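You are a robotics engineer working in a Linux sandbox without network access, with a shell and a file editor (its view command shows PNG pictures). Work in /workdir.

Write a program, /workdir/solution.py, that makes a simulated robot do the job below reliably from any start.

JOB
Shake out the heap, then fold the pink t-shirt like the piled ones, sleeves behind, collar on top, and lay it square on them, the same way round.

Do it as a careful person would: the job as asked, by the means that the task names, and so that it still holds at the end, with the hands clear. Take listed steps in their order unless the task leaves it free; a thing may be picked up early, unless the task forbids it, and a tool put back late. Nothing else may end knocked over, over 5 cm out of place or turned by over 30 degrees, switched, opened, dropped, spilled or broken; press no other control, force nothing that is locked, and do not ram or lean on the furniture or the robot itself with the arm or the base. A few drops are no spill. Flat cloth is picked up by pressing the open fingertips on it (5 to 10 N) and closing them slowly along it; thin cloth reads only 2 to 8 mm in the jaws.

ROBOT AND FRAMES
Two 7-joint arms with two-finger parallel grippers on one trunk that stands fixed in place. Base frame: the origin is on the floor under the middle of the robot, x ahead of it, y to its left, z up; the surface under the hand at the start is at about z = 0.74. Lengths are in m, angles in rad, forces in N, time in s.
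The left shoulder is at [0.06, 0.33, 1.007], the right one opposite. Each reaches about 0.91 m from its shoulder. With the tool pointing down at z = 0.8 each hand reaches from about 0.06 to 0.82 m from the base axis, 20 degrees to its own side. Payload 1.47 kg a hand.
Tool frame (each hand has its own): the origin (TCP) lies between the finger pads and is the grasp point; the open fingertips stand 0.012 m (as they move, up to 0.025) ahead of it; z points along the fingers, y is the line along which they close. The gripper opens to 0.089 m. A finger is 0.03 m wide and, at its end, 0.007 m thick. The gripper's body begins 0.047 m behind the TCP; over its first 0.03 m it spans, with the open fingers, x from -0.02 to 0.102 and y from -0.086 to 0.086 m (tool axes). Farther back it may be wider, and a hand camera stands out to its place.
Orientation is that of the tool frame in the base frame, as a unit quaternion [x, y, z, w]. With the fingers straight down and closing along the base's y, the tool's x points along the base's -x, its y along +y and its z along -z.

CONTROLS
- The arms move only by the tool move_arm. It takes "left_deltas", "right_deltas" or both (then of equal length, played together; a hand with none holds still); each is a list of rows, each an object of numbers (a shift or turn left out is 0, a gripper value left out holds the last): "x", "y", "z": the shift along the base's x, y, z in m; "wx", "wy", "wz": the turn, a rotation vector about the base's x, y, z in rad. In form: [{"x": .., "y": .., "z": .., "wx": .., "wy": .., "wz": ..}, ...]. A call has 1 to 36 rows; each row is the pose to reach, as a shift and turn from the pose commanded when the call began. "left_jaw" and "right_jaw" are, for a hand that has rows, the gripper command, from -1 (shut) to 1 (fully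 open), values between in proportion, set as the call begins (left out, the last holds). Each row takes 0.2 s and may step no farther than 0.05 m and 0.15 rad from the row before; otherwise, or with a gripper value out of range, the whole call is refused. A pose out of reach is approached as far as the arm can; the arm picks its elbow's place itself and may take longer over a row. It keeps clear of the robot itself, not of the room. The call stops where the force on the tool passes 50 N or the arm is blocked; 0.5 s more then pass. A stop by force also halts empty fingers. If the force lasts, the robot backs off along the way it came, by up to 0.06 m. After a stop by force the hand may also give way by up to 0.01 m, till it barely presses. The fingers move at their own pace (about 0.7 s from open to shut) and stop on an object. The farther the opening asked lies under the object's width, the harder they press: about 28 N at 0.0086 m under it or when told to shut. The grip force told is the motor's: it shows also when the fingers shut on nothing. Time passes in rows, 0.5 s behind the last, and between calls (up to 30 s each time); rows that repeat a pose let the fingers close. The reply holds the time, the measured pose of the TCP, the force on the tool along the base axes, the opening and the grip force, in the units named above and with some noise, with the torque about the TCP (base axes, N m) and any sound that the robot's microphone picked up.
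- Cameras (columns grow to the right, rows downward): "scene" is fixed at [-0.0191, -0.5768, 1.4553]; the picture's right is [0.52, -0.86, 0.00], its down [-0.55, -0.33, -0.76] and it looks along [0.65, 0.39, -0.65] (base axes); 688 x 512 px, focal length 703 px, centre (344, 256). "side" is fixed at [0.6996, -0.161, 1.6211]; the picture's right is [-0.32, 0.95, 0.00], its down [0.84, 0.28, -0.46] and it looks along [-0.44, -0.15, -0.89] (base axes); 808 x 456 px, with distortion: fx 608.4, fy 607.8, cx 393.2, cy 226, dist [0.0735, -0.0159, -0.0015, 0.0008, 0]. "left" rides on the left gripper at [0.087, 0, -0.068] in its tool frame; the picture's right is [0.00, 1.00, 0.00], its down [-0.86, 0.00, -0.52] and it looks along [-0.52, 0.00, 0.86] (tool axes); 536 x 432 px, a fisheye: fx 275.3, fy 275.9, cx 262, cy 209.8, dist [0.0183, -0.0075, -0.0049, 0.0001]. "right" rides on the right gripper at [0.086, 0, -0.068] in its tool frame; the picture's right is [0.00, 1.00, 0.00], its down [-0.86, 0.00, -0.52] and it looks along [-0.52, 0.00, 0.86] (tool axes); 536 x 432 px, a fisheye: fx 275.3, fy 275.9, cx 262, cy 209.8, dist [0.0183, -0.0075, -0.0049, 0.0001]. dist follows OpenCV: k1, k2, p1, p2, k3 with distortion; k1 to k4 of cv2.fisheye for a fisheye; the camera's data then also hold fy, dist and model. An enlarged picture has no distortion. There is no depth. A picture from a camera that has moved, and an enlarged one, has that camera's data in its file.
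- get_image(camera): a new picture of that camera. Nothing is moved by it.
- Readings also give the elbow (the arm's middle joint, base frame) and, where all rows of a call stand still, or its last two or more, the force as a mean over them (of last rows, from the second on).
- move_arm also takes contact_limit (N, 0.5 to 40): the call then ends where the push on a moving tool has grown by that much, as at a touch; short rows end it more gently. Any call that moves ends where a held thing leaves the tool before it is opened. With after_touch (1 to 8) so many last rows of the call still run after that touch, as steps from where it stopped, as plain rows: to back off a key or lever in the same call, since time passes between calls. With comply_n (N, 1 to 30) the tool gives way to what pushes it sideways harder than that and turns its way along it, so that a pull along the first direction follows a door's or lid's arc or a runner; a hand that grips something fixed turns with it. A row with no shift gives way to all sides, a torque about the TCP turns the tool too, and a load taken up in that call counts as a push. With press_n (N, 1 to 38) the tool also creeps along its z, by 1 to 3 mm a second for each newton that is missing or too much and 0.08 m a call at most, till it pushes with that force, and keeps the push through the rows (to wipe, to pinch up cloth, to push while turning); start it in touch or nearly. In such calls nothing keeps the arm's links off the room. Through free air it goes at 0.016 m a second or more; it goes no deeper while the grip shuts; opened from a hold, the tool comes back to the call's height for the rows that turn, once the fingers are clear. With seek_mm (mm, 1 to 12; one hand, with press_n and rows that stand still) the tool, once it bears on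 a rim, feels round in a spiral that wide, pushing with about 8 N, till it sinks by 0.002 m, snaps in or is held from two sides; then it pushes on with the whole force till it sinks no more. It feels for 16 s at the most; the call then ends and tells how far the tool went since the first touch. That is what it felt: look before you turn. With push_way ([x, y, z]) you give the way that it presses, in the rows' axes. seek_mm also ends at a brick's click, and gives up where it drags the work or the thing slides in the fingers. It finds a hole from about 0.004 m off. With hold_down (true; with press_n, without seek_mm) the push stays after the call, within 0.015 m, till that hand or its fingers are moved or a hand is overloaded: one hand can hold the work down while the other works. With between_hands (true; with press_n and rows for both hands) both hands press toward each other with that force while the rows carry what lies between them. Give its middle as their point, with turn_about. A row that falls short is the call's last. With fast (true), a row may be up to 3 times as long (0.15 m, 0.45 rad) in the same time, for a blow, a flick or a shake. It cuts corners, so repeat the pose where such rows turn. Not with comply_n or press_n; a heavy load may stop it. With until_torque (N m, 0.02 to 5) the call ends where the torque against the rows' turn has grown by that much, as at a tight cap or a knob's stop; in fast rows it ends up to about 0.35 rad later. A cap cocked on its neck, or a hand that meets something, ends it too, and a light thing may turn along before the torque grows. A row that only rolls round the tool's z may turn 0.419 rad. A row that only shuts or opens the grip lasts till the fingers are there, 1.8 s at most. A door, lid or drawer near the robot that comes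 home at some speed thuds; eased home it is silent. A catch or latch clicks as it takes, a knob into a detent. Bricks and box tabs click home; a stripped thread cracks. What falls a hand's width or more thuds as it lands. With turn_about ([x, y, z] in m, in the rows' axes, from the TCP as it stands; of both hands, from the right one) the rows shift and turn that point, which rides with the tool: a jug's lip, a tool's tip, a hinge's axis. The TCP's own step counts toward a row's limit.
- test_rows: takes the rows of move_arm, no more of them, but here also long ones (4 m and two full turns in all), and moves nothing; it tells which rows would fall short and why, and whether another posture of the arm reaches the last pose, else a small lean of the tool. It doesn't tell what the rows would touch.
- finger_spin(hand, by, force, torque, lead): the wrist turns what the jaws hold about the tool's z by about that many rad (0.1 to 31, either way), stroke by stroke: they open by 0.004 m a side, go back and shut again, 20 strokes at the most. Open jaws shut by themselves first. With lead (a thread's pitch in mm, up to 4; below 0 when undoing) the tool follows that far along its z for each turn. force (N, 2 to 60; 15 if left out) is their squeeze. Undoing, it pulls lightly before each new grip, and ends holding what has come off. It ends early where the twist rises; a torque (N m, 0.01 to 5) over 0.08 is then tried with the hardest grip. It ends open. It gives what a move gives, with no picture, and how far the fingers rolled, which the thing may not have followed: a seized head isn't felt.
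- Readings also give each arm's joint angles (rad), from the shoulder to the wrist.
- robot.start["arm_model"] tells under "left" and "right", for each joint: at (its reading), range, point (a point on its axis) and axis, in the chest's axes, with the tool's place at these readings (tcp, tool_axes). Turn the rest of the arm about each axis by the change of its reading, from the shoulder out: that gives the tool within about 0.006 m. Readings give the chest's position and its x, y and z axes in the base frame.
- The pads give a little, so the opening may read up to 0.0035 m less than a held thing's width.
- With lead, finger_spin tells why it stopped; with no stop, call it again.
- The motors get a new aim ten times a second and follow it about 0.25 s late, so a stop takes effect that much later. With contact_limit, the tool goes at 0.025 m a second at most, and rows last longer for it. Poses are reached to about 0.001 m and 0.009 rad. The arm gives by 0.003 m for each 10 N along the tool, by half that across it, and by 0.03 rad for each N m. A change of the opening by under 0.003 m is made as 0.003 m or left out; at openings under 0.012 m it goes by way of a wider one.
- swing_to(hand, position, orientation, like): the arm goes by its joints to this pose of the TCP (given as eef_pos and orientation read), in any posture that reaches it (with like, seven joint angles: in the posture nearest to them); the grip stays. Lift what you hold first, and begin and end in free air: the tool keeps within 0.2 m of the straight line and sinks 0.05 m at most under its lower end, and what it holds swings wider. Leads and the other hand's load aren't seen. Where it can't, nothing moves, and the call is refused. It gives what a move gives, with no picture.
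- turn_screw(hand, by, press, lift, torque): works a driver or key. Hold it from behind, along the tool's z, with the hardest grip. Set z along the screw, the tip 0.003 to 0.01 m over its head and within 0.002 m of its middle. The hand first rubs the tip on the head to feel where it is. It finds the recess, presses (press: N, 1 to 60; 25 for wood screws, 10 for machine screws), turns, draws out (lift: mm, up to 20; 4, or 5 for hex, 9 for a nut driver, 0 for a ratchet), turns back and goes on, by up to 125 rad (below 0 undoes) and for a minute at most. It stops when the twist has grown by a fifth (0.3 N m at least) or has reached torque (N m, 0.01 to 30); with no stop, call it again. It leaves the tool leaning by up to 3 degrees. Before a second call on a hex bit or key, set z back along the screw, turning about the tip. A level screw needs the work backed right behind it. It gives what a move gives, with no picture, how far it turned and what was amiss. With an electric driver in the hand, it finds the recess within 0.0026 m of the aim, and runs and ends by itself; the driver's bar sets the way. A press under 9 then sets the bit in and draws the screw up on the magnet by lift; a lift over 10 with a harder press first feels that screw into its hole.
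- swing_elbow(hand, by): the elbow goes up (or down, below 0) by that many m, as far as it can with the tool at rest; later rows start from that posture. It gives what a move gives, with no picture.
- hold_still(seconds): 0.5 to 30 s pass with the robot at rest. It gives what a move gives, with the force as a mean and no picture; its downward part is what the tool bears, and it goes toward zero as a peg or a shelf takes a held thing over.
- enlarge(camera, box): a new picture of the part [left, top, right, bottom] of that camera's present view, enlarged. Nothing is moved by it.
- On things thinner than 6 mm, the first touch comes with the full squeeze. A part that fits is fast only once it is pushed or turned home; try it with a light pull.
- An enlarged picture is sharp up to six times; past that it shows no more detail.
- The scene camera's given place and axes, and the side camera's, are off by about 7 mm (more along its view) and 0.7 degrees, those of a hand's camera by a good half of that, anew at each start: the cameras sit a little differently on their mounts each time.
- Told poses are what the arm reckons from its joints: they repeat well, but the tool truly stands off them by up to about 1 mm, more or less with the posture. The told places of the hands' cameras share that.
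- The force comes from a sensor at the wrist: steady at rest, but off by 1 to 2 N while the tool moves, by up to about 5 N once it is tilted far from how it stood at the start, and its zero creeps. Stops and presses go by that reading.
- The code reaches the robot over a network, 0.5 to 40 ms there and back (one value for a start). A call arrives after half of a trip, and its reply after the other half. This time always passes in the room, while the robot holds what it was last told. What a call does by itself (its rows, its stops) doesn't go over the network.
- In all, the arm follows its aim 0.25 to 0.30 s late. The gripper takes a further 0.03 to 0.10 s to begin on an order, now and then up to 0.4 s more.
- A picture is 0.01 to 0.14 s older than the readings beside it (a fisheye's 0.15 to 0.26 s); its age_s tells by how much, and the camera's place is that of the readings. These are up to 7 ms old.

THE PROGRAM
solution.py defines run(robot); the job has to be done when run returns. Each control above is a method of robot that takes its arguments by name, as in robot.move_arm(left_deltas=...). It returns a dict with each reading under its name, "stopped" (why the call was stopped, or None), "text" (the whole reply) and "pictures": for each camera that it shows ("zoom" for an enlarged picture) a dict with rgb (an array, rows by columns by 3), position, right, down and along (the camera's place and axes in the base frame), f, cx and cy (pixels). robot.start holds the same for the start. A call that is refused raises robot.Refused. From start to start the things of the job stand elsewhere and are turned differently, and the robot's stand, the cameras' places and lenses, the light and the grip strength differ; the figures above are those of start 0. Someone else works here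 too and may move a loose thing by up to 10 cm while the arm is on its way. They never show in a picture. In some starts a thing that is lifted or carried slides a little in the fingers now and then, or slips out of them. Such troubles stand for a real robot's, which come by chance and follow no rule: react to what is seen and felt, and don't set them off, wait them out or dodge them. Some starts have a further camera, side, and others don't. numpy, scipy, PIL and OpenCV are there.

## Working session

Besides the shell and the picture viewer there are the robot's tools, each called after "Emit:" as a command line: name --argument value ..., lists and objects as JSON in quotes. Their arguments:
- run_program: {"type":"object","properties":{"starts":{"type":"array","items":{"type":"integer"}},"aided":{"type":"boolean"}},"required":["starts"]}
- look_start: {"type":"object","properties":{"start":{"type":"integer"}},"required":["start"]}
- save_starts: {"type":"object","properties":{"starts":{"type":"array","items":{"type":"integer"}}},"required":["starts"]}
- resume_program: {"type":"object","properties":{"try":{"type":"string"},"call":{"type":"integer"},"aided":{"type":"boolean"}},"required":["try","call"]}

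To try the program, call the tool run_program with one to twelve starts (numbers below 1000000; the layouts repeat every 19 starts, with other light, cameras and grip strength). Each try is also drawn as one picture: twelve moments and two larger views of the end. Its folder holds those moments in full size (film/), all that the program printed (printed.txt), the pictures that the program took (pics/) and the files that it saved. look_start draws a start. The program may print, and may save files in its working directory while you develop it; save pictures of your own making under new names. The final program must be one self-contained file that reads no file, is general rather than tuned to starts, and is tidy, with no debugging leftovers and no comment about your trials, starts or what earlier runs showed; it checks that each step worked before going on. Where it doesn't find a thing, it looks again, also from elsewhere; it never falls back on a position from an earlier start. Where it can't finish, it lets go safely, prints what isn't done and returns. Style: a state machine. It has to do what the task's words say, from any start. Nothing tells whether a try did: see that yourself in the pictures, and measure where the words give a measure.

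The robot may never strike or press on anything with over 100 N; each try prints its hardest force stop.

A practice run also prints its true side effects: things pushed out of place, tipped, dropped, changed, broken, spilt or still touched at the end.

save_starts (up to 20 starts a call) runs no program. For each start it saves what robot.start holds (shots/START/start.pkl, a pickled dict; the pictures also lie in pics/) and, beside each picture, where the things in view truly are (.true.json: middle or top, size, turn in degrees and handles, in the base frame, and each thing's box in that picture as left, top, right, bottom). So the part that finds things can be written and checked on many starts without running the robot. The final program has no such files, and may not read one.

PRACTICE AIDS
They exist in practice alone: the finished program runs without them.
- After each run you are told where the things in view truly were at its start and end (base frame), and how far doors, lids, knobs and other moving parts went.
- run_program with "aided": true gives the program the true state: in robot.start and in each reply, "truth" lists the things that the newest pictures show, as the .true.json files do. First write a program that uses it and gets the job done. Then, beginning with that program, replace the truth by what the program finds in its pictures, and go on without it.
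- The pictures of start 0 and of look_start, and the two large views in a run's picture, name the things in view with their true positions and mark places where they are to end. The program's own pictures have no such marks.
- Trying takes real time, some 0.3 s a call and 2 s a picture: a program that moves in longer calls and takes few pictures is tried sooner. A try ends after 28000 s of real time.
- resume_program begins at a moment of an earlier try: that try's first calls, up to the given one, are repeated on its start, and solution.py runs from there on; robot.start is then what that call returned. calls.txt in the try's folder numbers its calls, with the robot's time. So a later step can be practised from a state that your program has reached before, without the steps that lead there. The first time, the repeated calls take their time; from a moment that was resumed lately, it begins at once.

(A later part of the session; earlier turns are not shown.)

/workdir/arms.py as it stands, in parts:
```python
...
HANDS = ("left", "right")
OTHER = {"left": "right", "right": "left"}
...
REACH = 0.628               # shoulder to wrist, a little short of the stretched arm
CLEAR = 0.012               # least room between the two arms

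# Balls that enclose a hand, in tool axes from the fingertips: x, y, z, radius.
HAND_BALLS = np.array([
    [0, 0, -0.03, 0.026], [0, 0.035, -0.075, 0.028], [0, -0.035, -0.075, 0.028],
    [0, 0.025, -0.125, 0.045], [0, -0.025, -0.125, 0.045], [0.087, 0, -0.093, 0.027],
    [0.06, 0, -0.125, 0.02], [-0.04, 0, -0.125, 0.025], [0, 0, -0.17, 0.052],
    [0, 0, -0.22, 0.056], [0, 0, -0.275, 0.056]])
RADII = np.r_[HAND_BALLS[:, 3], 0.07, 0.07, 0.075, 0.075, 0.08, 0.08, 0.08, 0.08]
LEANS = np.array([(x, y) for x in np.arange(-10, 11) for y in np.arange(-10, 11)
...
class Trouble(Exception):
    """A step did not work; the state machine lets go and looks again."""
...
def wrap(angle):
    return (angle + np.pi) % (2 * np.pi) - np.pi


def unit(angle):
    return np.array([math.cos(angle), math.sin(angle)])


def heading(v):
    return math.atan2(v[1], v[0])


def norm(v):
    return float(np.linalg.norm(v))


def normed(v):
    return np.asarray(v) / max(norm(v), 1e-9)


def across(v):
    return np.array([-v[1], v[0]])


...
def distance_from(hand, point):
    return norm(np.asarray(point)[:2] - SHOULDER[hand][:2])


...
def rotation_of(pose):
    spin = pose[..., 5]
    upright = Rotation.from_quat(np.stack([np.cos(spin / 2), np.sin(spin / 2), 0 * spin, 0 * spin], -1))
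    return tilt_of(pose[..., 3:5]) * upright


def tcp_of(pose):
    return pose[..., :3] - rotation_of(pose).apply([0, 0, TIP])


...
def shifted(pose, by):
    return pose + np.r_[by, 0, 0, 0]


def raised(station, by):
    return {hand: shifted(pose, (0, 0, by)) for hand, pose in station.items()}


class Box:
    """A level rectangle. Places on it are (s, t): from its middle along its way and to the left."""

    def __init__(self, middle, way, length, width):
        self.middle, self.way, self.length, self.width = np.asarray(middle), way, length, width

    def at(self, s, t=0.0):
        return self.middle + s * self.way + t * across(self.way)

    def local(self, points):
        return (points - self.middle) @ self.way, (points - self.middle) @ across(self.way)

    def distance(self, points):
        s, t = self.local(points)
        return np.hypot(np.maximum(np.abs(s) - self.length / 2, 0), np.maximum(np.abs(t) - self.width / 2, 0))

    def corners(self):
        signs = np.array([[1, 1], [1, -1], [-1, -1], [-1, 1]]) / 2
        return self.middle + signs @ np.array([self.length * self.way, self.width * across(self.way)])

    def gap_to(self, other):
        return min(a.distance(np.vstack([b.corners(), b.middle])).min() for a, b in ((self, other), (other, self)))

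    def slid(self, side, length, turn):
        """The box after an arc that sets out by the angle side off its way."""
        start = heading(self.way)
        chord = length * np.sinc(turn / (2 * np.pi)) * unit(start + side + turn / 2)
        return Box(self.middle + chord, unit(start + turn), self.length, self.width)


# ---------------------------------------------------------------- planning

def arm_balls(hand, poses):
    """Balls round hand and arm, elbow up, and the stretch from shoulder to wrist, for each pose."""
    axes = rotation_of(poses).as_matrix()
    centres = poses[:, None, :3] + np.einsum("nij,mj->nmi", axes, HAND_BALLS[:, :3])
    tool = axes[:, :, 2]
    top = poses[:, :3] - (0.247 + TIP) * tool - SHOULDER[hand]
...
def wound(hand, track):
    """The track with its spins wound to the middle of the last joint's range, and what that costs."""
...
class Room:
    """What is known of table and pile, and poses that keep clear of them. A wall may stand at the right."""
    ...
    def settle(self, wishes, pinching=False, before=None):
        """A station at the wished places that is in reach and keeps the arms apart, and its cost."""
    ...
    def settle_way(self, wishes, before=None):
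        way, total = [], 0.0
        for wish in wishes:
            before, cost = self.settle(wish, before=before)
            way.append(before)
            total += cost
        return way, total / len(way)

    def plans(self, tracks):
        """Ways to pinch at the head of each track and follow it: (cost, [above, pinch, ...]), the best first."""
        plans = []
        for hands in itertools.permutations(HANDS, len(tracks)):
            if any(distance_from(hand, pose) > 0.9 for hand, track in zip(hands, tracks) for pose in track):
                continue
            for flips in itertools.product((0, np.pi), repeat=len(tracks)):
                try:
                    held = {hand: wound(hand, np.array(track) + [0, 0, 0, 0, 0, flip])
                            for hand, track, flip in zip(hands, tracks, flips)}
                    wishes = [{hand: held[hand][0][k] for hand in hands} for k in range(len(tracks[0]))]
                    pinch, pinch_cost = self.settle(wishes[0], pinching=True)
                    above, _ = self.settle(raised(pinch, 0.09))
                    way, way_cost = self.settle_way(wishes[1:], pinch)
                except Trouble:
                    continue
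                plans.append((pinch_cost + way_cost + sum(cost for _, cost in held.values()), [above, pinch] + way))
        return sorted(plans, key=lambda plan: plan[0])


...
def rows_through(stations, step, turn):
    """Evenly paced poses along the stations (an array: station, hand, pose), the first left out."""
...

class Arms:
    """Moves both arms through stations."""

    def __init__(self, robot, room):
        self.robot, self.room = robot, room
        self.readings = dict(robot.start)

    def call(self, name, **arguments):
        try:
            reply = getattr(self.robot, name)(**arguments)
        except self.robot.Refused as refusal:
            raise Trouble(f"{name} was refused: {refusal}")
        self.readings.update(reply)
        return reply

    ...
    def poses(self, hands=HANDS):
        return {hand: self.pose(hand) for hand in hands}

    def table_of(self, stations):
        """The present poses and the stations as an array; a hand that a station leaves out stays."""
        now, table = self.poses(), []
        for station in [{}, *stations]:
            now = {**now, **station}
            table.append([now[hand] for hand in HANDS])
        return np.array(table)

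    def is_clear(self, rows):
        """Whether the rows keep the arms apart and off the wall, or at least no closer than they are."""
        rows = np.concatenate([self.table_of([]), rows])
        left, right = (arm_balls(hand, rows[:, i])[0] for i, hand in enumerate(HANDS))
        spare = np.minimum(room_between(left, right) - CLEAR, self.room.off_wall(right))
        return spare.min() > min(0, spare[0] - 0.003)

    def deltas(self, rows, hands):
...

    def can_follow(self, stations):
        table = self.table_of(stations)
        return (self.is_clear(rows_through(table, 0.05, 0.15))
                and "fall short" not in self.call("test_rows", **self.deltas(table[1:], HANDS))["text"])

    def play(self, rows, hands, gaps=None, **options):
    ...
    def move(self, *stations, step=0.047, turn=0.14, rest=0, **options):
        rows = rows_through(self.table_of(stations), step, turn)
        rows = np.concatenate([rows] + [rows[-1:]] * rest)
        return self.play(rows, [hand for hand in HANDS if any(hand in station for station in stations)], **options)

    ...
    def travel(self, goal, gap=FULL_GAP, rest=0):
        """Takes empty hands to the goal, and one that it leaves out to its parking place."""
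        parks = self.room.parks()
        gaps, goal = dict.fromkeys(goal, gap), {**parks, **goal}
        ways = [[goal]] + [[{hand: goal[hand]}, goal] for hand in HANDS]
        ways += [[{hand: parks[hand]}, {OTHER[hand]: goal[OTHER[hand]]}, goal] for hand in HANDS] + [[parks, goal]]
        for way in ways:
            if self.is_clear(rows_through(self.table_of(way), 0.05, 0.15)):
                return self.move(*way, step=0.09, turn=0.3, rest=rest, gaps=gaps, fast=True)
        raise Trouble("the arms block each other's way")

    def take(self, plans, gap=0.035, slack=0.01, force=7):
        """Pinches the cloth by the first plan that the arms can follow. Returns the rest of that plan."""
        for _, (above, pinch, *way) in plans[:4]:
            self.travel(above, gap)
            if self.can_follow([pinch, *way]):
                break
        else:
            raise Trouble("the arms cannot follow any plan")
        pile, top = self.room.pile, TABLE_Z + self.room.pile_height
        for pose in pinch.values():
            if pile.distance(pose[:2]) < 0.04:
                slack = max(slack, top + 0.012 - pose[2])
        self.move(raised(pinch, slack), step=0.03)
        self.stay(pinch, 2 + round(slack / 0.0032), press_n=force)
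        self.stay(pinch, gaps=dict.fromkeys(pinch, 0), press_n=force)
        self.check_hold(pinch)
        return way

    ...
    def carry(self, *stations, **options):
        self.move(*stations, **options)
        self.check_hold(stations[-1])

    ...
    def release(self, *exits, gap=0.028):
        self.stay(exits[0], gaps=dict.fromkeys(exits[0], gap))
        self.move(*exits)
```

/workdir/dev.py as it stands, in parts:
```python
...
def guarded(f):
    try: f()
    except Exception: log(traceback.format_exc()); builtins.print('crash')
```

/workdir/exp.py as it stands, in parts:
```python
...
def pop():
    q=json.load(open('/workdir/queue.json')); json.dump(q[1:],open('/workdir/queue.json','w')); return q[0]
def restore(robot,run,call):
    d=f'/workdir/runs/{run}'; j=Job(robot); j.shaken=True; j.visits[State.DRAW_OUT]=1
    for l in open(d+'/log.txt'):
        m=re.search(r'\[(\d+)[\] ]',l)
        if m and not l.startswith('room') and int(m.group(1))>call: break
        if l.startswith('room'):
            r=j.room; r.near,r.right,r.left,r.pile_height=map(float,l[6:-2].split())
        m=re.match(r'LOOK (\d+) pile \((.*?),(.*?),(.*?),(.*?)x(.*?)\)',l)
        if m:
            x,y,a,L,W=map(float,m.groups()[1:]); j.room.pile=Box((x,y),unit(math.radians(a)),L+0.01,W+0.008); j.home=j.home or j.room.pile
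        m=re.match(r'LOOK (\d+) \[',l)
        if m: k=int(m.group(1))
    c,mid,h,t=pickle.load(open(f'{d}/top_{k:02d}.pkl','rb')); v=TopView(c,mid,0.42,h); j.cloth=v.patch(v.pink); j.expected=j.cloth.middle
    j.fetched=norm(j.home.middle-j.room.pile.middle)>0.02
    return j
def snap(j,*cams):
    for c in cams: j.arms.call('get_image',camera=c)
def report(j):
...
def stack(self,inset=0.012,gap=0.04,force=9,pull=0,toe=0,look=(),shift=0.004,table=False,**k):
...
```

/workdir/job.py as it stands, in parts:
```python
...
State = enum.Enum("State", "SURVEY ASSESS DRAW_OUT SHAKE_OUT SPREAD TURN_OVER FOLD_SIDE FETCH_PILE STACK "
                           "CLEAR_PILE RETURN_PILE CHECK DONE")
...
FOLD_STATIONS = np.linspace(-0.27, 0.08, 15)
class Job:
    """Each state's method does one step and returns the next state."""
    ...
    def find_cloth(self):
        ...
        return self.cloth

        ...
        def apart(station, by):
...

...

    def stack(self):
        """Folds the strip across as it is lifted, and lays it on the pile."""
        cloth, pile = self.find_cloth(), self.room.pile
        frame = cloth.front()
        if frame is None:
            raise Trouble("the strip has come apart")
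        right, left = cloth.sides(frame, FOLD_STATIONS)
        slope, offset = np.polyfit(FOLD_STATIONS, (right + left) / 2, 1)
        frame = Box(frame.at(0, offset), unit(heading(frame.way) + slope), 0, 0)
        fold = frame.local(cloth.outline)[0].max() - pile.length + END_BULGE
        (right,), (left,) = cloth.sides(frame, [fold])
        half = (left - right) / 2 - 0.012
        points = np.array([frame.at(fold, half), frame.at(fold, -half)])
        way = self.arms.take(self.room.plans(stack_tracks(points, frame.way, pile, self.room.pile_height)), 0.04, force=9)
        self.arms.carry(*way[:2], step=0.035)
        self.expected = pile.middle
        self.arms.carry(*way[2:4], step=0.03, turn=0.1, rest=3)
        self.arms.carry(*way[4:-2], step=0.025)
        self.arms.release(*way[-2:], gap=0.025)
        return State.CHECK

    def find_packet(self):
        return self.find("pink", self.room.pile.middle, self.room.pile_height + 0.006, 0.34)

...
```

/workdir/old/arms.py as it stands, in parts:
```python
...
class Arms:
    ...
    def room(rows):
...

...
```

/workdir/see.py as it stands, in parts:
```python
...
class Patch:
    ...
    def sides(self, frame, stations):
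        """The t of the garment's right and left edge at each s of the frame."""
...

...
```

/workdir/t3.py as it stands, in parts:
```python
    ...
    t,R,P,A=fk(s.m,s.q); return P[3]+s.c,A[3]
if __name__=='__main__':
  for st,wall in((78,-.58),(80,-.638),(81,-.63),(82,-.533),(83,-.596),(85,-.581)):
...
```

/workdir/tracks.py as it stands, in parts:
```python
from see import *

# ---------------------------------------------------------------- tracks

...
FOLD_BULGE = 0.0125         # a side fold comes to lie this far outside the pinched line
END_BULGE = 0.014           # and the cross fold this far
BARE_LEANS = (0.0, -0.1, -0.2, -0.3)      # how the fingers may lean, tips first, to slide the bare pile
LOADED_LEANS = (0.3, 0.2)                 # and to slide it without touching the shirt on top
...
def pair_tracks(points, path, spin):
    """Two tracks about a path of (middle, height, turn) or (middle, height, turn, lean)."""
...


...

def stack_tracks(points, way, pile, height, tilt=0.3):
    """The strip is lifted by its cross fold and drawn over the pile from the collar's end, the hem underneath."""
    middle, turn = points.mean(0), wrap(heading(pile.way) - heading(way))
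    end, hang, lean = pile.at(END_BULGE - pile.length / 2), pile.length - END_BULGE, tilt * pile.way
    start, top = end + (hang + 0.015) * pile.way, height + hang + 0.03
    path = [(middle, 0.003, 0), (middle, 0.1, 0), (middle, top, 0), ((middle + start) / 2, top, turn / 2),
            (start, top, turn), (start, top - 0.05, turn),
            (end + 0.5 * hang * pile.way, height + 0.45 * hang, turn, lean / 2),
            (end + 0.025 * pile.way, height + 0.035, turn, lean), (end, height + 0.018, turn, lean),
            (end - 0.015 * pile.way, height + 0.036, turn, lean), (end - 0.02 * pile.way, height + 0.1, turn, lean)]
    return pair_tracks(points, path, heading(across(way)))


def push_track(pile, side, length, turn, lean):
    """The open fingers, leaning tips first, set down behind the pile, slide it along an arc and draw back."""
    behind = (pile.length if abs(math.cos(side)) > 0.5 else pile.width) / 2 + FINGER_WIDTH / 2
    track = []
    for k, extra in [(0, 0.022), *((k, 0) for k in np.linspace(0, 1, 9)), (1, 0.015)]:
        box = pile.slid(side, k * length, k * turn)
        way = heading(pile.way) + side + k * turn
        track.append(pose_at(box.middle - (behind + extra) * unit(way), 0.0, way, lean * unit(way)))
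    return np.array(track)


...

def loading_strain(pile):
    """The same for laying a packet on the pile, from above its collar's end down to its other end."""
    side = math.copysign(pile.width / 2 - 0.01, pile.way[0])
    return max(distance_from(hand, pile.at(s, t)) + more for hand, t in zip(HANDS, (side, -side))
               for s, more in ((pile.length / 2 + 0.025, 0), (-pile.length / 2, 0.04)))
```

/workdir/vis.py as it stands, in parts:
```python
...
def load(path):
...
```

Emit:
run_program --starts '[0,79]'

```text
start 0: the program ran to its end; ended at 8 s after 6 calls; force stops 0; side effects: none; picture: runs/035_start0/film.png
truly, at the start (base frame, m): pink t-shirt middle [0.555, -0.416, 0.766], its own corners (two of the hem, then the upper outer ends) [[0.572, -0.425, 0.741], [0.543, -0.364, 0.741], [0.525, -0.326, 0.745], [0.614, -0.496, 0.741]], the middle of its top edge [0.565, -0.302, 0.741], 23% lying open; folded teal t-shirt middle [0.441, -0.633, 0.771], turned -89.0 degrees; folded purple t-shirt middle [0.448, -0.632, 0.75], turned -90.0 degrees
truly, at the end (base frame, m): pink t-shirt middle [0.555, -0.416, 0.766], its own corners (two of the hem, then the upper outer ends) [[0.572, -0.425, 0.741], [0.543, -0.364, 0.741], [0.525, -0.326, 0.745], [0.614, -0.496, 0.741]], the middle of its top edge [0.565, -0.302, 0.741], 23% lying open
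start left 0.0 [0.15 0.26 1.28] [0.14 0.26 1.28] [ 0.55  0.21  0.2   1.55 -0.04  1.39 -2.39] -3.14
start right 0.0 [ 0.03 -0.25  1.29] [-0.   -0.29  1.3 ] [-1.01 -0.46  0.34  2.06  0.15  1.52  2.43] -3.14
up left 1.8 [0.15 0.26 1.28] [0.14 0.26 1.28] [ 0.55  0.21  0.2   1.55 -0.04  1.39 -2.39] -3.14
up right 1.8 [ 0.03 -0.25  1.29] [-0.   -0.29  1.3 ] [-1.01 -0.46  0.34  2.06  0.15  1.52  2.43] -3.14
['time: 1.8', 'right hand out of reach, approached as far as the arm can: row 1']
moved left 5.7 [0.07 0.32 1.3 ] [0.07 0.33 1.3 ] [ 0.34 -0.14  0.07  2.2   0.02  1.08  1.97] 1.57
moved right 5.7 [ 0.05 -0.28  1.3 ] [ 0.07 -0.33  1.3 ] [-0.46 -0.21  0.83  2.2   0.17  1.09  1.84] -1.57
up left 7.5 [0.07 0.32 1.3 ] [0.07 0.33 1.3 ] [ 0.34 -0.14  0.07  2.2   0.02  1.08  1.96] 1.57
up right 7.5 [ 0.05 -0.28  1.3 ] [ 0.07 -0.33  1.3 ] [-0.46 -0.22  0.82  2.2   0.18  1.09  1.84] -1.57
every row is in reach

start 79: the program ran to its end; ended at 8 s after 6 calls; force stops 0; side effects: none; picture: runs/035_start79/film.png
truly, at the start (base frame, m): pink t-shirt middle [0.4, -0.232, 0.766], its own corners (two of the hem, then the upper outer ends) [[0.417, -0.239, 0.741], [0.385, -0.181, 0.741], [0.364, -0.144, 0.745], [0.464, -0.308, 0.741]], the middle of its top edge [0.403, -0.117, 0.741], 24% lying open; folded teal t-shirt middle [0.343, -0.56, 0.771], turned -80.0 degrees; folded purple t-shirt middle [0.351, -0.552, 0.75], turned -81.0 degrees
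truly, at the end (base frame, m): pink t-shirt middle [0.4, -0.232, 0.766], its own corners (two of the hem, then the upper outer ends) [[0.417, -0.239, 0.741], [0.385, -0.181, 0.741], [0.364, -0.144, 0.745], [0.464, -0.308, 0.741]], the middle of its top edge [0.403, -0.117, 0.741], 24% lying open
start left 0.0 [0.17 0.24 1.27] [0.16 0.23 1.27] [ 0.59  0.3   0.24  1.48 -0.07  1.36 -2.31] -3.14
start right 0.0 [ 0.05 -0.28  1.3 ] [ 0.03 -0.31  1.3 ] [-1.02 -0.34  0.37  1.96  0.12  1.5   2.46] -3.14
up left 1.8 [0.17 0.24 1.27] [0.16 0.23 1.27] [ 0.59  0.3   0.24  1.48 -0.07  1.36 -2.31] -3.14
up right 1.8 [ 0.05 -0.28  1.3 ] [ 0.03 -0.31  1.3 ] [-1.02 -0.34  0.37  1.96  0.12  1.5   2.46] -3.14
['time: 1.8', 'right hand out of reach, approached as far as the arm can: row 1']
moved left 6.4 [0.07 0.33 1.3 ] [0.07 0.33 1.3 ] [ 0.39 -0.14  0.02  2.2   0.    1.08  1.97] 1.57
moved right 6.4 [ 0.05 -0.29  1.3 ] [ 0.07 -0.33  1.3 ] [-0.45 -0.21  0.81  2.2   0.17  1.1   1.85] -1.57
up left 8.2 [0.07 0.33 1.3 ] [0.07 0.33 1.3 ] [ 0.39 -0.14  0.02  2.2   0.    1.08  1.97] 1.57
up right 8.2 [ 0.05 -0.29  1.3 ] [ 0.07 -0.33  1.3 ] [-0.45 -0.21  0.81  2.2   0.16  1.1   1.85] -1.57
every row is in reach
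```

```bash
cd /workdir && cp -r arms.py see.py tracks.py job.py old/ && python - <<'EOF'
import re
s=open('arms.py').read()
s=s.replace('''class Arms:
    """Moves both arms through stations."""

    def __init__(self, robot, room):
        self.robot, self.room = robot, room
        self.readings = dict(robot.start)
''','''class Joints:
    """Foretells one arm's postures: its controller follows the tool with the least motion of the joints."""

    def __init__(self, start, hand):
        model, chest = start["arm_model"][hand], np.array(start["chest axes"])
        self.zero = np.array(model["at"])
        self.points = np.array([*model["point"], model["tcp"]]) @ chest + start["chest position"]
        self.axes = np.array([*model["axis"], *model["tool_axes"]]) @ chest

    def frames(self, angles):
        """The joints' points with the TCP, and their axes with the tool's."""
        points, axes = self.points.copy(), self.axes.copy()
        turns = Rotation.from_rotvec(self.axes[:7] * (angles - self.zero)[:, None]).as_matrix()
        for k in reversed(range(7)):
            points[k:] = (points[k:] - points[k]) @ turns[k].T + points[k]
            axes[k:] = axes[k:] @ turns[k].T
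        return points, axes

    def solve(self, angles, pose, twist=None):
        """The nearby posture for the pose; if asked, with the upper arm at that twist."""
        tcp, rotation = tcp_of(pose), rotation_of(pose)
        for _ in range(2):
            points, axes = self.frames(angles)
            miss = np.r_[tcp - points[7], (rotation * Rotation.from_matrix(axes[7:])).as_rotvec()]
            rates = np.vstack([np.cross(axes[:7], points[7] - points[:7]).T, axes[:7].T])
            if twist is not None:
                miss, rates = np.r_[miss, 0.3 * (twist - angles[2])], np.vstack([rates, 0.3 * np.eye(7)[2]])
            angles = angles + rates.T @ np.linalg.solve(rates @ rates.T + 1e-4 * np.eye(len(miss)), miss)
        return angles

    def elbows(self, angles, poses):
        elbows = []
        for pose in poses:
            angles = self.solve(angles, pose)
            elbows.append(self.frames(angles)[0][3])
        return np.array(elbows)

    def twisting(self, angles, pose, twist):
        """Postures by which the upper arm comes to that twist with the tool at rest."""
        postures = [angles]
        for step in np.linspace(angles[2], twist, 3 * math.ceil(abs(twist - angles[2]) / 0.5) + 1)[1:]:
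            postures.append(self.solve(postures[-1], pose, step))
        return postures[::3]


class Arms:
    """Moves both arms through stations."""

    def __init__(self, robot, room):
        self.robot, self.room = robot, room
        self.readings = dict(robot.start)
        self.joints = {hand: Joints(robot.start, hand) for hand in HANDS}
''')
open('arms.py','w').write(s)
EOF
cat > t5.py <<'EOF'
from arms import *
import pickle,time
np.set_printoptions(precision=2,suppress=True,linewidth=200)
for k in range(19):
    d=pickle.load(open(f'/workdir/shots/{k}/start.pkl','rb'))
    class R: start=d
    a=Arms(R,Room()); J=a.joints['right']; q=np.array(d['right_joint angles']); p=a.pose('right')
    t=time.time(); P=J.twisting(q,p,0.0)
    print(k,p[:3],q,np.array(d['right_elbow']),J.frames(q)[0][3],'->',P[-1],J.frames(P[-1])[0][3],arm_balls('right',p[None])[0][0][16],len(P),'dev %.3f'%max(norm(J.frames((u+v)/2)[0][7]-tcp_of(p)) for u,v in zip(P,P[1:])), '| L',np.array(d['left_eef_pos']),d['left_joint angles'][2])
EOF
python t5.py
```

```text
0 [ 0.36 -0.52  1.08] [-1.01 -0.46  0.34  2.06  0.15  1.52  2.43] [ 0.03 -0.25  1.29] [ 0.03 -0.25  1.29] -> [-0.56 -0.43  0.    2.06  0.    1.51  2.58] [-0.   -0.29  1.29] [-0.   -0.29  1.3 ] 2 dev 0.003 | L [ 0.46 -0.03  1.05] 0.202
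1 [ 0.33 -0.46  0.99] [-1.03 -0.69  0.44  2.44  0.28  1.35  2.4 ] [ 0.   -0.19  1.26] [ 0.   -0.19  1.26] -> [-0.45 -0.61 -0.    2.45  0.    1.3   2.69] [-0.05 -0.28  1.28] [-0.05 -0.27  1.28] 2 dev 0.007 | L [ 0.51 -0.    1.03] 0.374
2 [ 0.38 -0.09  1.05] [ 0.8  -0.28 -0.14  2.   -0.04  1.41 -2.47] [ 0.04 -0.36  1.3 ] [ 0.04 -0.36  1.3 ] -> [ 0.63 -0.28 -0.    2.    0.    1.41 -2.51] [ 0.04 -0.35  1.3 ] [ 0.04 -0.35  1.3 ] 2 dev 0.000 | L [0.4  0.23 1.05] -0.824
3 [ 0.4  -0.46  1.06] [-1.12 -0.48  0.57  2.09  0.26  1.47  2.52] [ 0.04 -0.23  1.29] [ 0.04 -0.23  1.29] -> [-0.37 -0.39  0.    2.1  -0.    1.43  2.77] [ 0.   -0.31  1.3 ] [ 0.   -0.31  1.3 ] 3 dev 0.003 | L [ 0.45 -0.09  1.  ] -0.045
4 [ 0.36 -0.16  1.08] [ 1.13 -0.5  -0.45  2.06 -0.21  1.53 -2.4 ] [ 0.04 -0.43  1.29] [ 0.04 -0.43  1.29] -> [ 0.53 -0.43  0.    2.07  0.    1.51 -2.62] [-0.01 -0.37  1.29] [-0.01 -0.37  1.3 ] 2 dev 0.006 | L [0.43 0.16 1.02] -0.243
5 [ 0.41 -0.21  1.  ] [ 1.38 -0.6  -0.83  2.2  -0.43  1.39 -2.42] [ 0.07 -0.47  1.27] [ 0.07 -0.47  1.27] -> [ 0.32 -0.37 -0.    2.23  0.    1.28 -2.82] [ 0.01 -0.35  1.3 ] [ 0.01 -0.35  1.3 ] 3 dev 0.010 | L [0.37 0.14 1.1 ] -0.387
6 [ 0.46 -0.07  1.01] [ 0.51 -0.02  0.07  1.85  0.    1.31 -2.56] [ 0.1 -0.3  1.3] [ 0.1 -0.3  1.3] -> [ 0.58 -0.02  0.    1.85  0.    1.31 -2.56] [ 0.1 -0.3  1.3] [ 0.1 -0.3  1.3] 2 dev 0.000 | L [0.51 0.29 1.  ] 1.847
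7 [ 0.45 -0.12  0.98] [ 0.64 -0.12 -0.13  2.05 -0.02  1.21 -2.62] [ 0.08 -0.33  1.3 ] [ 0.08 -0.33  1.3 ] -> [ 0.5  -0.12 -0.    2.05  0.    1.21 -2.64] [ 0.08 -0.32  1.3 ] [ 0.08 -0.32  1.3 ] 2 dev 0.000 | L [0.43 0.17 1.02] -0.744
8 [ 0.41 -0.22  1.07] [ 1.37 -0.61 -0.76  2.05 -0.41  1.57 -2.43] [ 0.07 -0.47  1.27] [ 0.07 -0.47  1.27] -> [ 0.3  -0.39 -0.    2.07 -0.    1.46 -2.84] [ 0.   -0.35  1.3 ] [ 0.   -0.35  1.3 ] 3 dev 0.010 | L [0.45 0.12 1.  ] 0.03
9 [ 0.36 -0.15  1.06] [ 1.03 -0.47 -0.38  2.12 -0.17  1.46 -2.43] [ 0.03 -0.42  1.29] [ 0.03 -0.42  1.29] -> [ 0.54 -0.43 -0.    2.13  0.    1.44 -2.6 ] [-0.   -0.37  1.3 ] [-0.   -0.37  1.3 ] 2 dev 0.004 | L [0.37 0.14 1.1 ] -0.389
10 [ 0.44 -0.46  1.02] [-1.43 -0.45  0.9   2.08  0.35  1.37  2.49] [ 0.09 -0.23  1.28] [ 0.09 -0.23  1.28] -> [-0.34 -0.25  0.    2.09 -0.    1.3   2.8 ] [ 0.04 -0.32  1.3 ] [ 0.04 -0.32  1.3 ] 3 dev 0.010 | L [ 0.39 -0.05  1.05] 0.089
11 [ 0.41 -0.5   1.06] [-1.32 -0.42  0.69  1.99  0.26  1.49  2.44] [ 0.07 -0.24  1.29] [ 0.07 -0.24  1.29] -> [-0.45 -0.3   0.    2.    0.    1.45  2.69] [ 0.03 -0.31  1.3 ] [ 0.03 -0.31  1.3 ] 3 dev 0.005 | L [ 0.46 -0.07  1.01] 0.304
12 [ 0.43 -0.48  1.02] [-1.15 -0.37  0.65  2.1   0.22  1.34  2.56] [ 0.06 -0.26  1.3 ] [ 0.06 -0.26  1.3 ] -> [-0.38 -0.28  0.    2.11 -0.    1.31  2.76] [ 0.03 -0.32  1.3 ] [ 0.03 -0.32  1.3 ] 3 dev 0.003 | L [ 0.39 -0.04  1.06] 0.091
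13 [ 0.37 -0.39  1.08] [-1.03 -0.69  0.55  2.14  0.34  1.61  2.57] [ 0.01 -0.18  1.26] [ 0.   -0.18  1.26] -> [-0.18 -0.55  0.    2.16  0.    1.53  2.96] [-0.05 -0.31  1.28] [-0.05 -0.31  1.28] 3 dev 0.005 | L [ 0.46 -0.02  1.05] 0.133
14 [ 0.44 -0.14  0.99] [ 1.46 -0.29 -0.89  2.09 -0.24  1.25 -2.48] [ 0.1  -0.39  1.3 ] [ 0.09 -0.39  1.3 ] -> [ 0.46 -0.17 -0.    2.1   0.    1.22 -2.68] [ 0.06 -0.33  1.3 ] [ 0.06 -0.33  1.3 ] 3 dev 0.005 | L [0.42 0.2  1.06] -0.267
15 [ 0.39 -0.5   1.02] [-1.19 -0.47  0.58  2.17  0.26  1.38  2.43] [ 0.05 -0.23  1.29] [ 0.05 -0.23  1.29] -> [-0.47 -0.37  0.    2.18 -0.    1.34  2.67] [ 0.01 -0.3   1.3 ] [ 0.01 -0.3   1.3 ] 3 dev 0.003 | L [ 0.46 -0.04  1.01] 0.127
16 [ 0.43 -0.48  1.01] [-1.26 -0.38  0.75  2.12  0.26  1.32  2.52] [ 0.07 -0.25  1.29] [ 0.07 -0.25  1.29] -> [-0.38 -0.27  0.    2.12  0.    1.29  2.76] [ 0.04 -0.32  1.3 ] [ 0.04 -0.32  1.3 ] 3 dev 0.005 | L [ 0.39 -0.07  1.09] 0.051
17 [ 0.38 -0.51  1.08] [-1.17 -0.43  0.52  2.    0.21  1.52  2.44] [ 0.05 -0.24  1.29] [ 0.05 -0.25  1.29] -> [-0.5  -0.36  0.    2.01  0.    1.5   2.64] [ 0.01 -0.3   1.3 ] [ 0.01 -0.3   1.3 ] 3 dev 0.002 | L [ 0.46 -0.08  1.03] 0.094
18 [ 0.42 -0.19  1.02] [ 1.44 -0.52 -0.85  2.12 -0.39  1.4  -2.42] [ 0.08 -0.45  1.28] [ 0.08 -0.45  1.28] -> [ 0.37 -0.31 -0.    2.13  0.    1.32 -2.77] [ 0.02 -0.34  1.3 ] [ 0.02 -0.34  1.3 ] 3 dev 0.009 | L [0.37 0.13 1.07] -0.389
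```

```bash
cd /workdir && cut -c1-230 runs/029_*/log.txt | head -30; cat runs/029_*/printed.txt | head
```

```text
  [1 t=171.8] l[0.556 0.048 0.833] [-0.3 -0.1  0. ] F[-0.  0.  0.] g0.0403 | r[0.497 0.048 0.833] [0.6 0.  3.2] F[-1.  0. -0.] g0.04 
  [3 t=172.9] l[0.556 0.049 0.753] [-0.3 -0.   0. ] F[-1.  0.  0.] g0.0403 | r[0.497 0.047 0.754] [0.5 0.  3.2] F[-1.  1. -0.] g0.04 
  [4 t=174.4] l[0.555 0.049 0.747] [-0.3 -0.   0. ] F[0. 2. 9.] g0.0409 | r[0.501 0.049 0.75 ] [0.5 0.  3.2] F[-3. -0.  7.] g0.0403 
  [5 t=180.0] l[0.555 0.048 0.748] [-0.3 -0.   0. ] F[ 1. -1.  8.] g0.0049 | r[0.504 0.049 0.751] [0.5 0.  3.2] F[-1.  1.  9.] g0.0068 
  [6 t=182.7] l[0.553 0.05  0.978] [-0.3 -0.1  0. ] F[-0.  0. -0.] g0.0049 | r[0.496 0.045 0.977] [0.6 0.1 3.2] F[-1.  0. -0.] g0.0065 
  [7 t=186.4] l[0.55  0.299 0.985] [-0.3 -0.3  0. ] F[-0.  0. -1.] g0.0043 | r[0.491 0.298 0.985] [0.7 0.4 3.2] F[-2.  1. -0.] g0.0065 
  [8 t=189.9] l[0.556 0.055 0.759] [-0.4  0.3  0. ] F[-1.  0.  1.] g0.0043 | r[0.496 0.053 0.759] [0.4 0.4 3.2] F[-2.  2.  1.] g0.0065 
  [9 t=190.9] l[0.556 0.055 0.758] [-0.4  0.3  0. ] F[ 0.  0. -0.] g0.0252 | r[0.496 0.053 0.759] [0.4 0.4 3.2] F[-2.  1.  0.] g0.0252 
  [10 t=192.6] l[0.557 0.034 0.839] [-0.3  0.3  0. ] F[-0.  0. -0.] g0.0252 | r[0.498 0.033 0.84 ] [0.5 0.4 3.2] F[-2.  1.  0.] g0.0252 
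  [11 t=198.2] l[0.361 0.4   1.051] [-0. -0. -0.] F[-0.  0. -0.] g0.0252 | r[0.474 0.148 1.08 ] [ 0.3 -0.  -0. ] F[-0.  0. -0.] g0.0884 
LOOK 1 [12] at [0.523 0.144] area 0.039 hems [] front None None {'lies_open': 0.27, 'top_z': 0.787}
   misfit [-0.006 -0.002  0.006  0.006] (0.525,0.146,92,0.217x0.200)
{'table': 1, 'inset': 0.062, 'rel': 1}
misfit [-0.006 -0.002  0.006  0.006] L [0.091 0.091 0.097 0.1   0.096] R [-0.086 -0.092 -0.095 -0.097 -0.099] w [0.177 0.183 0.192 0.197 0.195]
own [ 0.089  0.056  0.081 -0.029  0.024  0.015  0.039 -0.018  0.091  0.001] corn [ 0.094  0.087 -0.104  0.088 -0.1   -0.085  0.086 -0.1  ] 0.787
```

```bash
cd /workdir && python - <<'EOF'
s=open('arms.py').read()
def rep(a,b,cnt=1):
    global s
    assert s.count(a)>=1,a
    s=s.replace(a,b)
rep('''CLEAR = 0.012               # least room between the two arms
''','''CLEAR = 0.012               # least room between the two arms
ELBOW_ROOM = 0.115          # the elbow's housing reaches this far to the right of its joint
''')
rep('''RADII = np.r_[''','''ELBOW = len(HAND_BALLS) + 5
RADII = np.r_[''')
rep('''class Box:
''','''def backed(station, height):
    """The station drawn back along the fingers till it is that much higher."""
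    tools = {hand: rotation_of(pose).apply([0, 0, 1.0]) for hand, pose in station.items()}
    return {hand: shifted(pose, height * tools[hand] / tools[hand][2]) for hand, pose in station.items()}


def widened(station, by):
    """The station with its two hands that much farther apart."""
    return {hand: shifted(pose, np.r_[by / 2 * normed((pose - station[OTHER[hand]])[:2]), 0])
            for hand, pose in station.items()}


def span_of(station):
    return norm((station["left"] - station["right"])[:2]) if len(station) == 2 else np.inf


class Box:
''')
rep('''        return Box(self.middle + chord, unit(start + turn), self.length, self.width)
''','''        return Box(self.middle + chord, unit(start + turn), self.length, self.width)

    def carried(self, before, after):
        """The box after it has gone along with another."""
        turn = heading(after.way) - heading(before.way)
        return Box(after.at(*before.local(self.middle)), unit(heading(self.way) + turn), self.length, self.width)

    def offset_from(self, other):
        return norm(self.middle - other.middle) + 0.1 * norm(self.way - other.way)
''')
rep('''                    above, _ = self.settle(raised(pinch, 0.09))
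''','''                    above, _ = self.settle(raised(widened(pinch, 0.08) if span_of(pinch) < 0.15 else pinch, 0.09))
''')
rep('''    def can_follow(self, stations):
        table = self.table_of(stations)
        return (self.is_clear(rows_through(table, 0.05, 0.15))
                and "fall short" not in self.call("test_rows", **self.deltas(table[1:], HANDS))["text"])
''','''    def mind_elbow(self, hand, poses):
        """Twists the arm, if need be, so that its elbow stays up and off the wall along the poses. Tells if it will."""
        joints, pose = self.joints[hand], self.pose(hand)
        angles, upright = np.array(self.readings[hand + "_joint angles"]), arm_balls(hand, poses)[0][:, ELBOW]
        limit = min(self.room.right + ELBOW_ROOM, joints.frames(angles)[0][3, 1] - 0.003)
        options = []
        for twist in (angles[2], 0, 0.5, -0.5, 1, -1):
            postures = joints.twisting(angles, pose, twist)
            elbows = joints.elbows(postures[-1], poses)
            stray = np.linalg.norm(elbows - upright, axis=1).max()
            cost = (max(stray - 0.08, 0) + 10 * max(self.room.right + ELBOW_ROOM + 0.02 - elbows[:, 1].min(), 0)
                    + 0.02 * (len(postures) > 1))
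            if elbows[:, 1].min() > limit and np.abs(postures[-1][6]) < 3.05:
                options.append((cost, postures[1:]))
                if cost <= 0.02:
                    break
        for posture in min(options, key=lambda option: option[0])[1] if options else ():
            self.call("swing_to", hand=hand, position=tcp_of(pose).tolist(),
                      orientation=rotation_of(pose).as_quat().tolist(), like=posture.tolist())
        return bool(options)

    def prepare(self, stations):
        """Whether the arms can go through the stations; sets their elbows for that."""
        table = self.table_of(stations)
        rows = rows_through(table, 0.05, 0.15)
        return (self.is_clear(rows) and all(self.mind_elbow(hand, rows[:, i]) for i, hand in enumerate(HANDS))
                and "fall short" not in self.call("test_rows", **self.deltas(table[1:], HANDS))["text"])
''')
rep('''            if self.is_clear(rows_through(self.table_of(way), 0.05, 0.15)):
                return self.move''','''            if self.prepare(way):
                return self.move''')
rep('self.can_follow([pinch, *way])','self.prepare([pinch, *way])')
rep('self.move(raised(pinch, slack), step=0.03)','self.move(backed(pinch, slack), step=0.03)')
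open('arms.py','w').write(s)
EOF
grep -n "can_follow" *.py
```

```text
job.py:326:        if not self.arms.can_follow([{"right": shifted(pose, (0, 0, 0.02))} for pose in track]):
```

```bash
cd /workdir && python - <<'EOF'
s=open('arms.py').read()
def rep(a,b):
    global s
    assert s.count(a)==1,(s.count(a),a)
    s=s.replace(a,b)
rep('''        return (self.is_clear(rows) and all(self.mind_elbow(hand, rows[:, i]) for i, hand in enumerate(HANDS))
                and "fall short" not in self.call("test_rows", **self.deltas(table[1:], HANDS))["text"])
''','''        steps = np.concatenate([np.linspace(a, b, 2 + int(np.abs(b - a).max() / 1.5))[1:] for a, b in zip(table, table[1:])])
        return (self.is_clear(rows) and all(self.mind_elbow(hand, rows[:, i]) for i, hand in enumerate(HANDS))
                and "fall short" not in self.call("test_rows", **self.deltas(steps, HANDS))["text"])
''')
open('arms.py','w').write(s)

s=open('tracks.py').read()
a=s.index('def stack_tracks'); b=s.index('def push_track')
s=s[:a]+'''def stack_tracks(points, way, pile, height, tilt=0.3):
    """The strip is lifted by its cross fold and drawn over the pile from the collar's end, the hem underneath.

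    The hands stand close, so they lean apart.
    """
    middle, turn = points.mean(0), wrap(heading(pile.way) - heading(way))
    end, hang, lean = pile.at(END_SHIFT - pile.length / 2), pile.length - END_BULGE, tilt * pile.way
    start, top = end + (hang + 0.01) * pile.way, height + hang + 0.03
    path = [(middle, 0.003, 0), (middle, 0.1, 0), (middle, top, 0), ((middle + start) / 2, top, turn / 2),
            (start, top, turn), (start, top - 0.05, turn),
            (end + 0.5 * hang * pile.way, height + 0.45 * hang, turn, lean / 2),
            (end + 0.025 * pile.way, height + 0.035, turn, lean), (end, height + 0.018, turn, lean),
            (end - 0.015 * pile.way, height + 0.036, turn, lean), (end - 0.02 * pile.way, height + 0.1, turn, lean)]
    left, right = np.array(pair_tracks(points, path, heading(across(way))))
    apart = (left - right)[:, :2] / norm(points[0] - points[1])
    for track, side in ((left, 1), (right, -1)):
        track[:, 3:5] -= side * 0.35 * apart
        track[-1, :2] += side * 0.03 * apart[-1]
    return left, right


'''+s[b:]
rep('END_BULGE = 0.014           # and the cross fold this far\n','''END_BULGE = 0.006           # and the cross fold this far
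END_SHIFT = 0.016           # the cross fold is let go this far inside the pile's edge
GRIP = 0.028                # and is pinched this far from the middle on both sides, where the flaps end
''')
a=s.index('def loading_strain')
s=s[:a]+'''def loading_strain(pile):
    """The same for laying a packet on the pile, from above its collar's end down to its other end."""
    return max(distance_from(hand, pile.at(s, t)) + more for hand, t in zip(HANDS, (GRIP, -GRIP))
               for s, more in ((pile.length / 2 + 0.02, 0), (-pile.length / 2, 0.04)))


def loading_cost(room, pile):
    """How awkward it is for the arms to lay a packet on a pile that stands there."""
    room = copy.copy(room)
    room.pile = pile
    left, right = stack_tracks(np.array([pile.at(0, GRIP), pile.at(0, -GRIP)]), pile.way, pile, room.pile_height)
    try:
        (left, _), (right, _) = wound("left", left[4::2]), wound("right", right[4::2] + [0, 0, 0, 0, 0, np.pi])
        return room.settle_way([dict(zip(HANDS, poses)) for poses in zip(left, right)])[1]
    except Trouble:
        return np.inf
'''
s=s.replace('from see import *\n','from see import *\nimport copy\n')
open('tracks.py','w').write(s)
EOF
cat > t4.py <<'EOF'
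from job import *
import sys,time
from multiprocessing import Pool
def f(a):
    h,x,y=a; r=Room(); r.pile=p=Box((x,y),unit(math.radians(h)),0.229,0.189); r.pile_height=0.04
    c=loading_cost(r,p)
    box=Box((0.5,0.05),unit(0),.44,.19)
    P=r.plans(stack_tracks(np.array([box.at(0,0.028),box.at(0,-0.028)]),box.way,p,0.04))
    return f'{min(c,9):4.2f}/{P[0][0] if P else 9:3.1f} '.replace('9.00',' -  ').replace('9.0',' - ')
X=[0.33,0.39,0.45,0.51,0.57,0.63]; Y=[-0.15,-0.22,-0.29,-0.36,-0.43]
if __name__=='__main__':
  t=time.time()
  with Pool() as p:
    for h in (-35,-20,0,12,22):
        R=p.map(f,[(h,x,y) for x in X for y in Y]); print('head',h,Y)
        for i,x in enumerate(X): print(x,''.join(R[i*5:i*5+5]))
  print(time.time()-t)
EOF
OMP_NUM_THREADS=1 python t4.py
```

```text
head -35 [-0.15, -0.22, -0.29, -0.36, -0.43]
0.33  -  / -   -  /0.9 0.36/0.8 0.36/0.6 0.45/ -  
0.39  -  /0.8 0.18/0.7 0.24/0.6 0.34/0.6  -  / -  
0.45 0.08/0.6 0.13/0.6 0.23/0.6 0.48/ -   -  / -  
0.51 0.12/0.6 0.20/0.6 0.32/0.6  -  / -   -  / -  
0.57 0.20/0.7 0.31/0.7  -  / -   -  / -   -  / -  
0.63 0.35/0.7  -  / -   -  / -   -  / -   -  / -  
head -20 [-0.15, -0.22, -0.29, -0.36, -0.43]
0.33  -  /0.8 0.29/0.8 0.24/0.7 0.18/0.6 0.22/0.7 
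0.39 0.10/0.7 0.15/0.6 0.16/0.5 0.19/0.6 0.37/ -  
0.45 0.06/0.5 0.10/0.5 0.14/0.5 0.25/0.6  -  / -  
0.51 0.08/0.4 0.12/0.4 0.20/0.5  -  / -   -  / -  
0.57 0.13/0.5 0.20/0.5 0.47/ -   -  / -   -  / -  
0.63 0.24/0.5 0.43/ -   -  / -   -  / -   -  / -  
head 0 [-0.15, -0.22, -0.29, -0.36, -0.43]
0.33 0.17/0.7 0.19/0.6  -  /0.6  -  /0.6  -  /0.6 
0.39 0.09/0.6 0.09/0.6 0.06/0.6 0.07/0.6 0.15/0.6 
0.45 0.05/0.6 0.05/0.6 0.06/0.6 0.11/0.6 0.25/ -  
0.51 0.05/0.5 0.06/0.5 0.10/0.6 0.20/0.7  -  / -  
0.57 0.07/0.5 0.11/0.5 0.19/0.6  -  / -   -  / -  
0.63 0.16/0.5 0.22/0.6  -  / -   -  / -   -  / -  
head 12 [-0.15, -0.22, -0.29, -0.36, -0.43]
0.33  -  /0.6  -  /0.6  -  /0.6  -  /0.6  -  /0.6 
0.39  -  / -   -  /0.6  -  /0.6  -  /0.6  -  /0.6 
0.45 0.05/0.7  -  /0.6  -  /0.6  -  /0.6  -  /0.6 
0.51 0.04/0.6 0.05/0.6 0.07/0.6  -  /0.6  -  / -  
0.57 0.06/0.6 0.08/0.6 0.12/0.6 0.26/0.7  -  / -  
0.63 0.12/0.6 0.18/0.6 0.29/0.7  -  / -   -  / -  
head 22 [-0.15, -0.22, -0.29, -0.36, -0.43]
0.33  -  /0.6  -  /0.6  -  /0.6  -  /0.6  -  /0.7 
0.39  -  / -   -  /0.6  -  /0.6  -  /0.6  -  /0.6 
0.45  -  / -   -  / -   -  /0.6  -  /0.6  -  /0.6 
0.51  -  / -   -  /0.6  -  /0.6  -  /0.6  -  /0.6 
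0.57 0.06/ -   -  /0.6  -  /0.6  -  /0.6  -  / -  
0.63 0.11/0.7 0.13/0.6  -  /0.7  -  / -   -  / -  
29.112430334091187
```

```bash
cd /workdir && cat > t4.py <<'EOF'
from job import *
import sys,time
from multiprocessing import Pool
def f(a):
    u,h,x,y=a; r=Room(); r.pile=p=Box((x,y),unit(math.radians(h)),0.229,0.189); r.pile_height=0.04
    box=Box((0.5,0.06),unit(math.radians(u)),.44,.19)
    P=r.plans(stack_tracks(np.array([box.at(0,0.028),box.at(0,-0.028)]),box.way,p,0.04))
    if not P: return '      -          '
    W=P[0][1]; w=W[-3]; c=''.join('o' if (unit(w[h_][5])@(w[h_][:2]-w[OTHER[h_]][:2]))>0 else 'i' for h_ in HANDS)
    L=lambda w:'/'.join('%d'%round(10*norm(w[h_][3:5])) for h_ in HANDS)
    return f'{P[0][0]:3.1f}{c} {L(W[1])} {L(W[5])} {L(w)}'.ljust(18)
D=[(0,.44,-.3),(-20,.47,-.23),(10,.35,-.23),(13,.56,-.26),(0,.6,-.3),(22,.45,-.3)]
if __name__=='__main__':
  with Pool() as p:
    print(D)
    for u in (-90,-60,-45,-30,-15,0,15,30,45,60,90): print('%3d'%u,*p.map(f,[(u,*d) for d in D]))
EOF
OMP_NUM_THREADS=1 python t4.py
```

```text
[(0, 0.44, -0.3), (-20, 0.47, -0.23), (10, 0.35, -0.23), (13, 0.56, -0.26), (0, 0.6, -0.3), (22, 0.45, -0.3)]
-90 0.8oi 5/8 7/6 7/7  0.6oi 5/8 7/6 7/7        -           0.9oi 5/8 8/5 6/8        -                 -          
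-60 0.8oi 5/8 8/6 7/7  0.6oi 5/8 7/6 6/8        -           0.9oi 5/8 8/5 5/8        -                 -          
-45 0.8oi 5/8 7/6 7/7  0.6oi 5/8 8/5 6/7        -           0.9oi 5/8 8/5 5/9        -                 -          
-30 0.8oi 5/8 7/6 6/8  0.6oi 5/8 7/6 7/7  0.9io 8/5 7/6 8/5  0.9io 8/5 8/5 8/6        -           0.9io 8/5 6/6 8/7 
-15 0.7io 8/5 7/6 8/6  0.5oo 4/4 7/4 5/4  0.7io 8/5 7/6 8/5  0.7io 8/5 8/5 8/6        -           0.7io 8/5 6/6 8/6 
  0 0.6io 8/5 7/7 8/6  0.4oo 4/4 7/4 5/4  0.6io 8/5 6/6 8/6  0.6io 8/5 8/5 7/6        -           0.6io 8/5 6/7 8/6 
 15 0.5io 8/5 7/7 8/6  0.5oo 4/4 7/4 5/4  0.5io 8/5 6/7 7/6  0.5io 8/5 8/6 7/7        -           0.5io 8/5 6/6 8/6 
 30 0.4io 8/5 6/7 8/6  0.6oo 4/4 7/4 5/4  0.4io 8/5 7/6 7/6  0.5io 8/5 8/6 7/7        -           0.4io 8/5 6/6 6/7 
 45 0.4io 8/5 6/6 8/6  0.6io 8/5 7/5 8/5  0.4io 8/5 7/6 7/6  0.4io 8/5 8/5 7/6        -           0.4io 8/5 7/6 8/6 
 60 0.4io 8/5 6/6 7/6  0.6io 8/5 7/5 9/4  0.5io 8/5 7/5 7/6  0.5io 8/5 8/6 7/7        -           0.4io 8/5 6/7 8/6 
 90 0.6io 8/4 6/7 7/6  0.8io 8/4 7/6 8/5  0.6io 8/4 6/6 7/6  0.6io 8/4 8/5 8/5        -           0.6io 8/4 6/7 8/6 
```

```bash
cd /workdir && python - <<'EOF'
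s=open('tracks.py').read()
def rep(a,b):
    global s
    assert s.count(a)==1,(s.count(a),a)
    s=s.replace(a,b)
a=s.index('def loading_cost')
s=s[:a]+'''def can_load(room, pile):
    """Whether the hands can bring a strip from beside it onto a pile that stands there."""
    if loading_strain(pile) > 0.87:
        return False
    room = copy.copy(room)
    room.pile = pile
    points = np.array([pile.at(0, 0.25 + t) for t in (GRIP, -GRIP)])
    return bool(room.plans(stack_tracks(points, pile.way, pile, room.pile_height)))
'''
open('tracks.py','w').write(s)

s=open('job.py').read()
rep('self.arms.can_follow(','self.arms.prepare(')
a=s.index('    def stack(self):'); b=s.index('    def find_packet')
s=s[:a]+'''    def stack(self):
        """Folds the strip across as it is lifted, and lays it on the pile."""
        cloth, pile = self.find_cloth(), self.room.pile
        front = cloth.front()
        if front is None:
            raise Trouble("the strip has come apart")
        right, left = cloth.sides(front, FOLD_STATIONS)
        slope, offset = np.polyfit(FOLD_STATIONS, (right + left) / 2, 1)
        frame = Box(front.at(0, offset), unit(heading(front.way) + slope), 0, 0)
        fold = frame.local(cloth.outline)[0].max() - pile.length + END_BULGE
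        (right,), (left,) = cloth.sides(frame, [fold])
        grip = GRIP + np.clip(left - right - 0.185, 0, 0.02)
        points = np.array([frame.at(fold, (right + left) / 2 + t) for t in (grip, -grip)])
        way = self.arms.take(self.room.plans(stack_tracks(points, frame.way, pile, self.room.pile_height)), 0.04, force=9)
        self.arms.carry(*way[:2], step=0.035)
        self.expected = pile.middle
        self.arms.carry(*way[2:4], step=0.03, turn=0.1, rest=3)
        self.arms.carry(*way[4:-2], step=0.025)
        self.arms.release(*way[-2:], gap=0.025)
        return State.CHECK

'''+s[b:]
rep('self.room.pile_height + 0.006, 0.34','self.room.pile_height + 0.018, 0.34')
open('job.py','w').write(s)
EOF
cat > solution.py <<'EOF'
import sys,re
sys.path.insert(0,'/workdir')
from exp import *
def run(robot):
    def f():
        k=pop(); print(k)
        import pickle
        robot.start.setdefault('arm_model',None)
        j=restore(robot,k['run'],k['call'])
        j.stack(); j.target=j.room.pile,j.room.pile_height; report(j); snap(j,'scene')
    guarded(f)
EOF
python - <<'EOF'
import re
s=open('/workdir/exp.py').read()
s=s.replace("j=Job(robot); j.shaken","robot.start['arm_model']=robot.start.get('arm_model') or pickle.load(open('/workdir/shots/0/start.pkl','rb'))['arm_model']; j=Job(robot); j.shaken")
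open('/workdir/exp.py','w').write(s)
EOF
echo '[{"run":"022_start80","call":88},{"run":"022_start79","call":100}]' > queue.json
```

```text
(no output)
```

Emit:
resume_program --try "022_start80" --call 88 --aided true

```text
start 80: the program ran to its end; ended at 179 s after 16 calls; force stops 0; side effects: tee pile was pushed out of place; picture: runs/036_start80/film.png
truly, at the start (base frame, m): pink t-shirt middle [0.593, -0.066, 0.766], its own corners (two of the hem, then the upper outer ends) [[0.607, -0.079, 0.741], [0.598, -0.013, 0.741], [0.592, 0.029, 0.745], [0.625, -0.16, 0.741]], the middle of its top edge [0.638, 0.04, 0.741], 24% lying open; folded teal t-shirt middle [0.61, -0.306, 0.771], turned -89.0 degrees; folded purple t-shirt middle [0.617, -0.305, 0.75], turned -90.0 degrees
truly, at the end (base frame, m): pink t-shirt middle [0.524, 0.061, 0.749], its own corners (two of the hem, then the upper outer ends) [[0.49, -0.169, 0.742], [0.574, -0.165, 0.742], [0.513, 0.155, 0.741], [0.539, 0.163, 0.754]], the middle of its top edge [0.514, 0.255, 0.742], 53% lying open
{'run': '022_start80', 'call': 88}
misfit [ 0.15  -0.107  0.463 -0.23 ] L [0.    0.    0.219 0.359 0.446] R [0.    0.    0.187 0.175 0.165] w [0.    0.    0.032 0.184 0.281]
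own [0.028 0.162 0.109 0.138 0.155 0.46  0.183 0.46  0.189 0.555] corn [ 0.108  0.574 -0.022  0.181  0.156  0.121  0.273  0.519] 0.77
```

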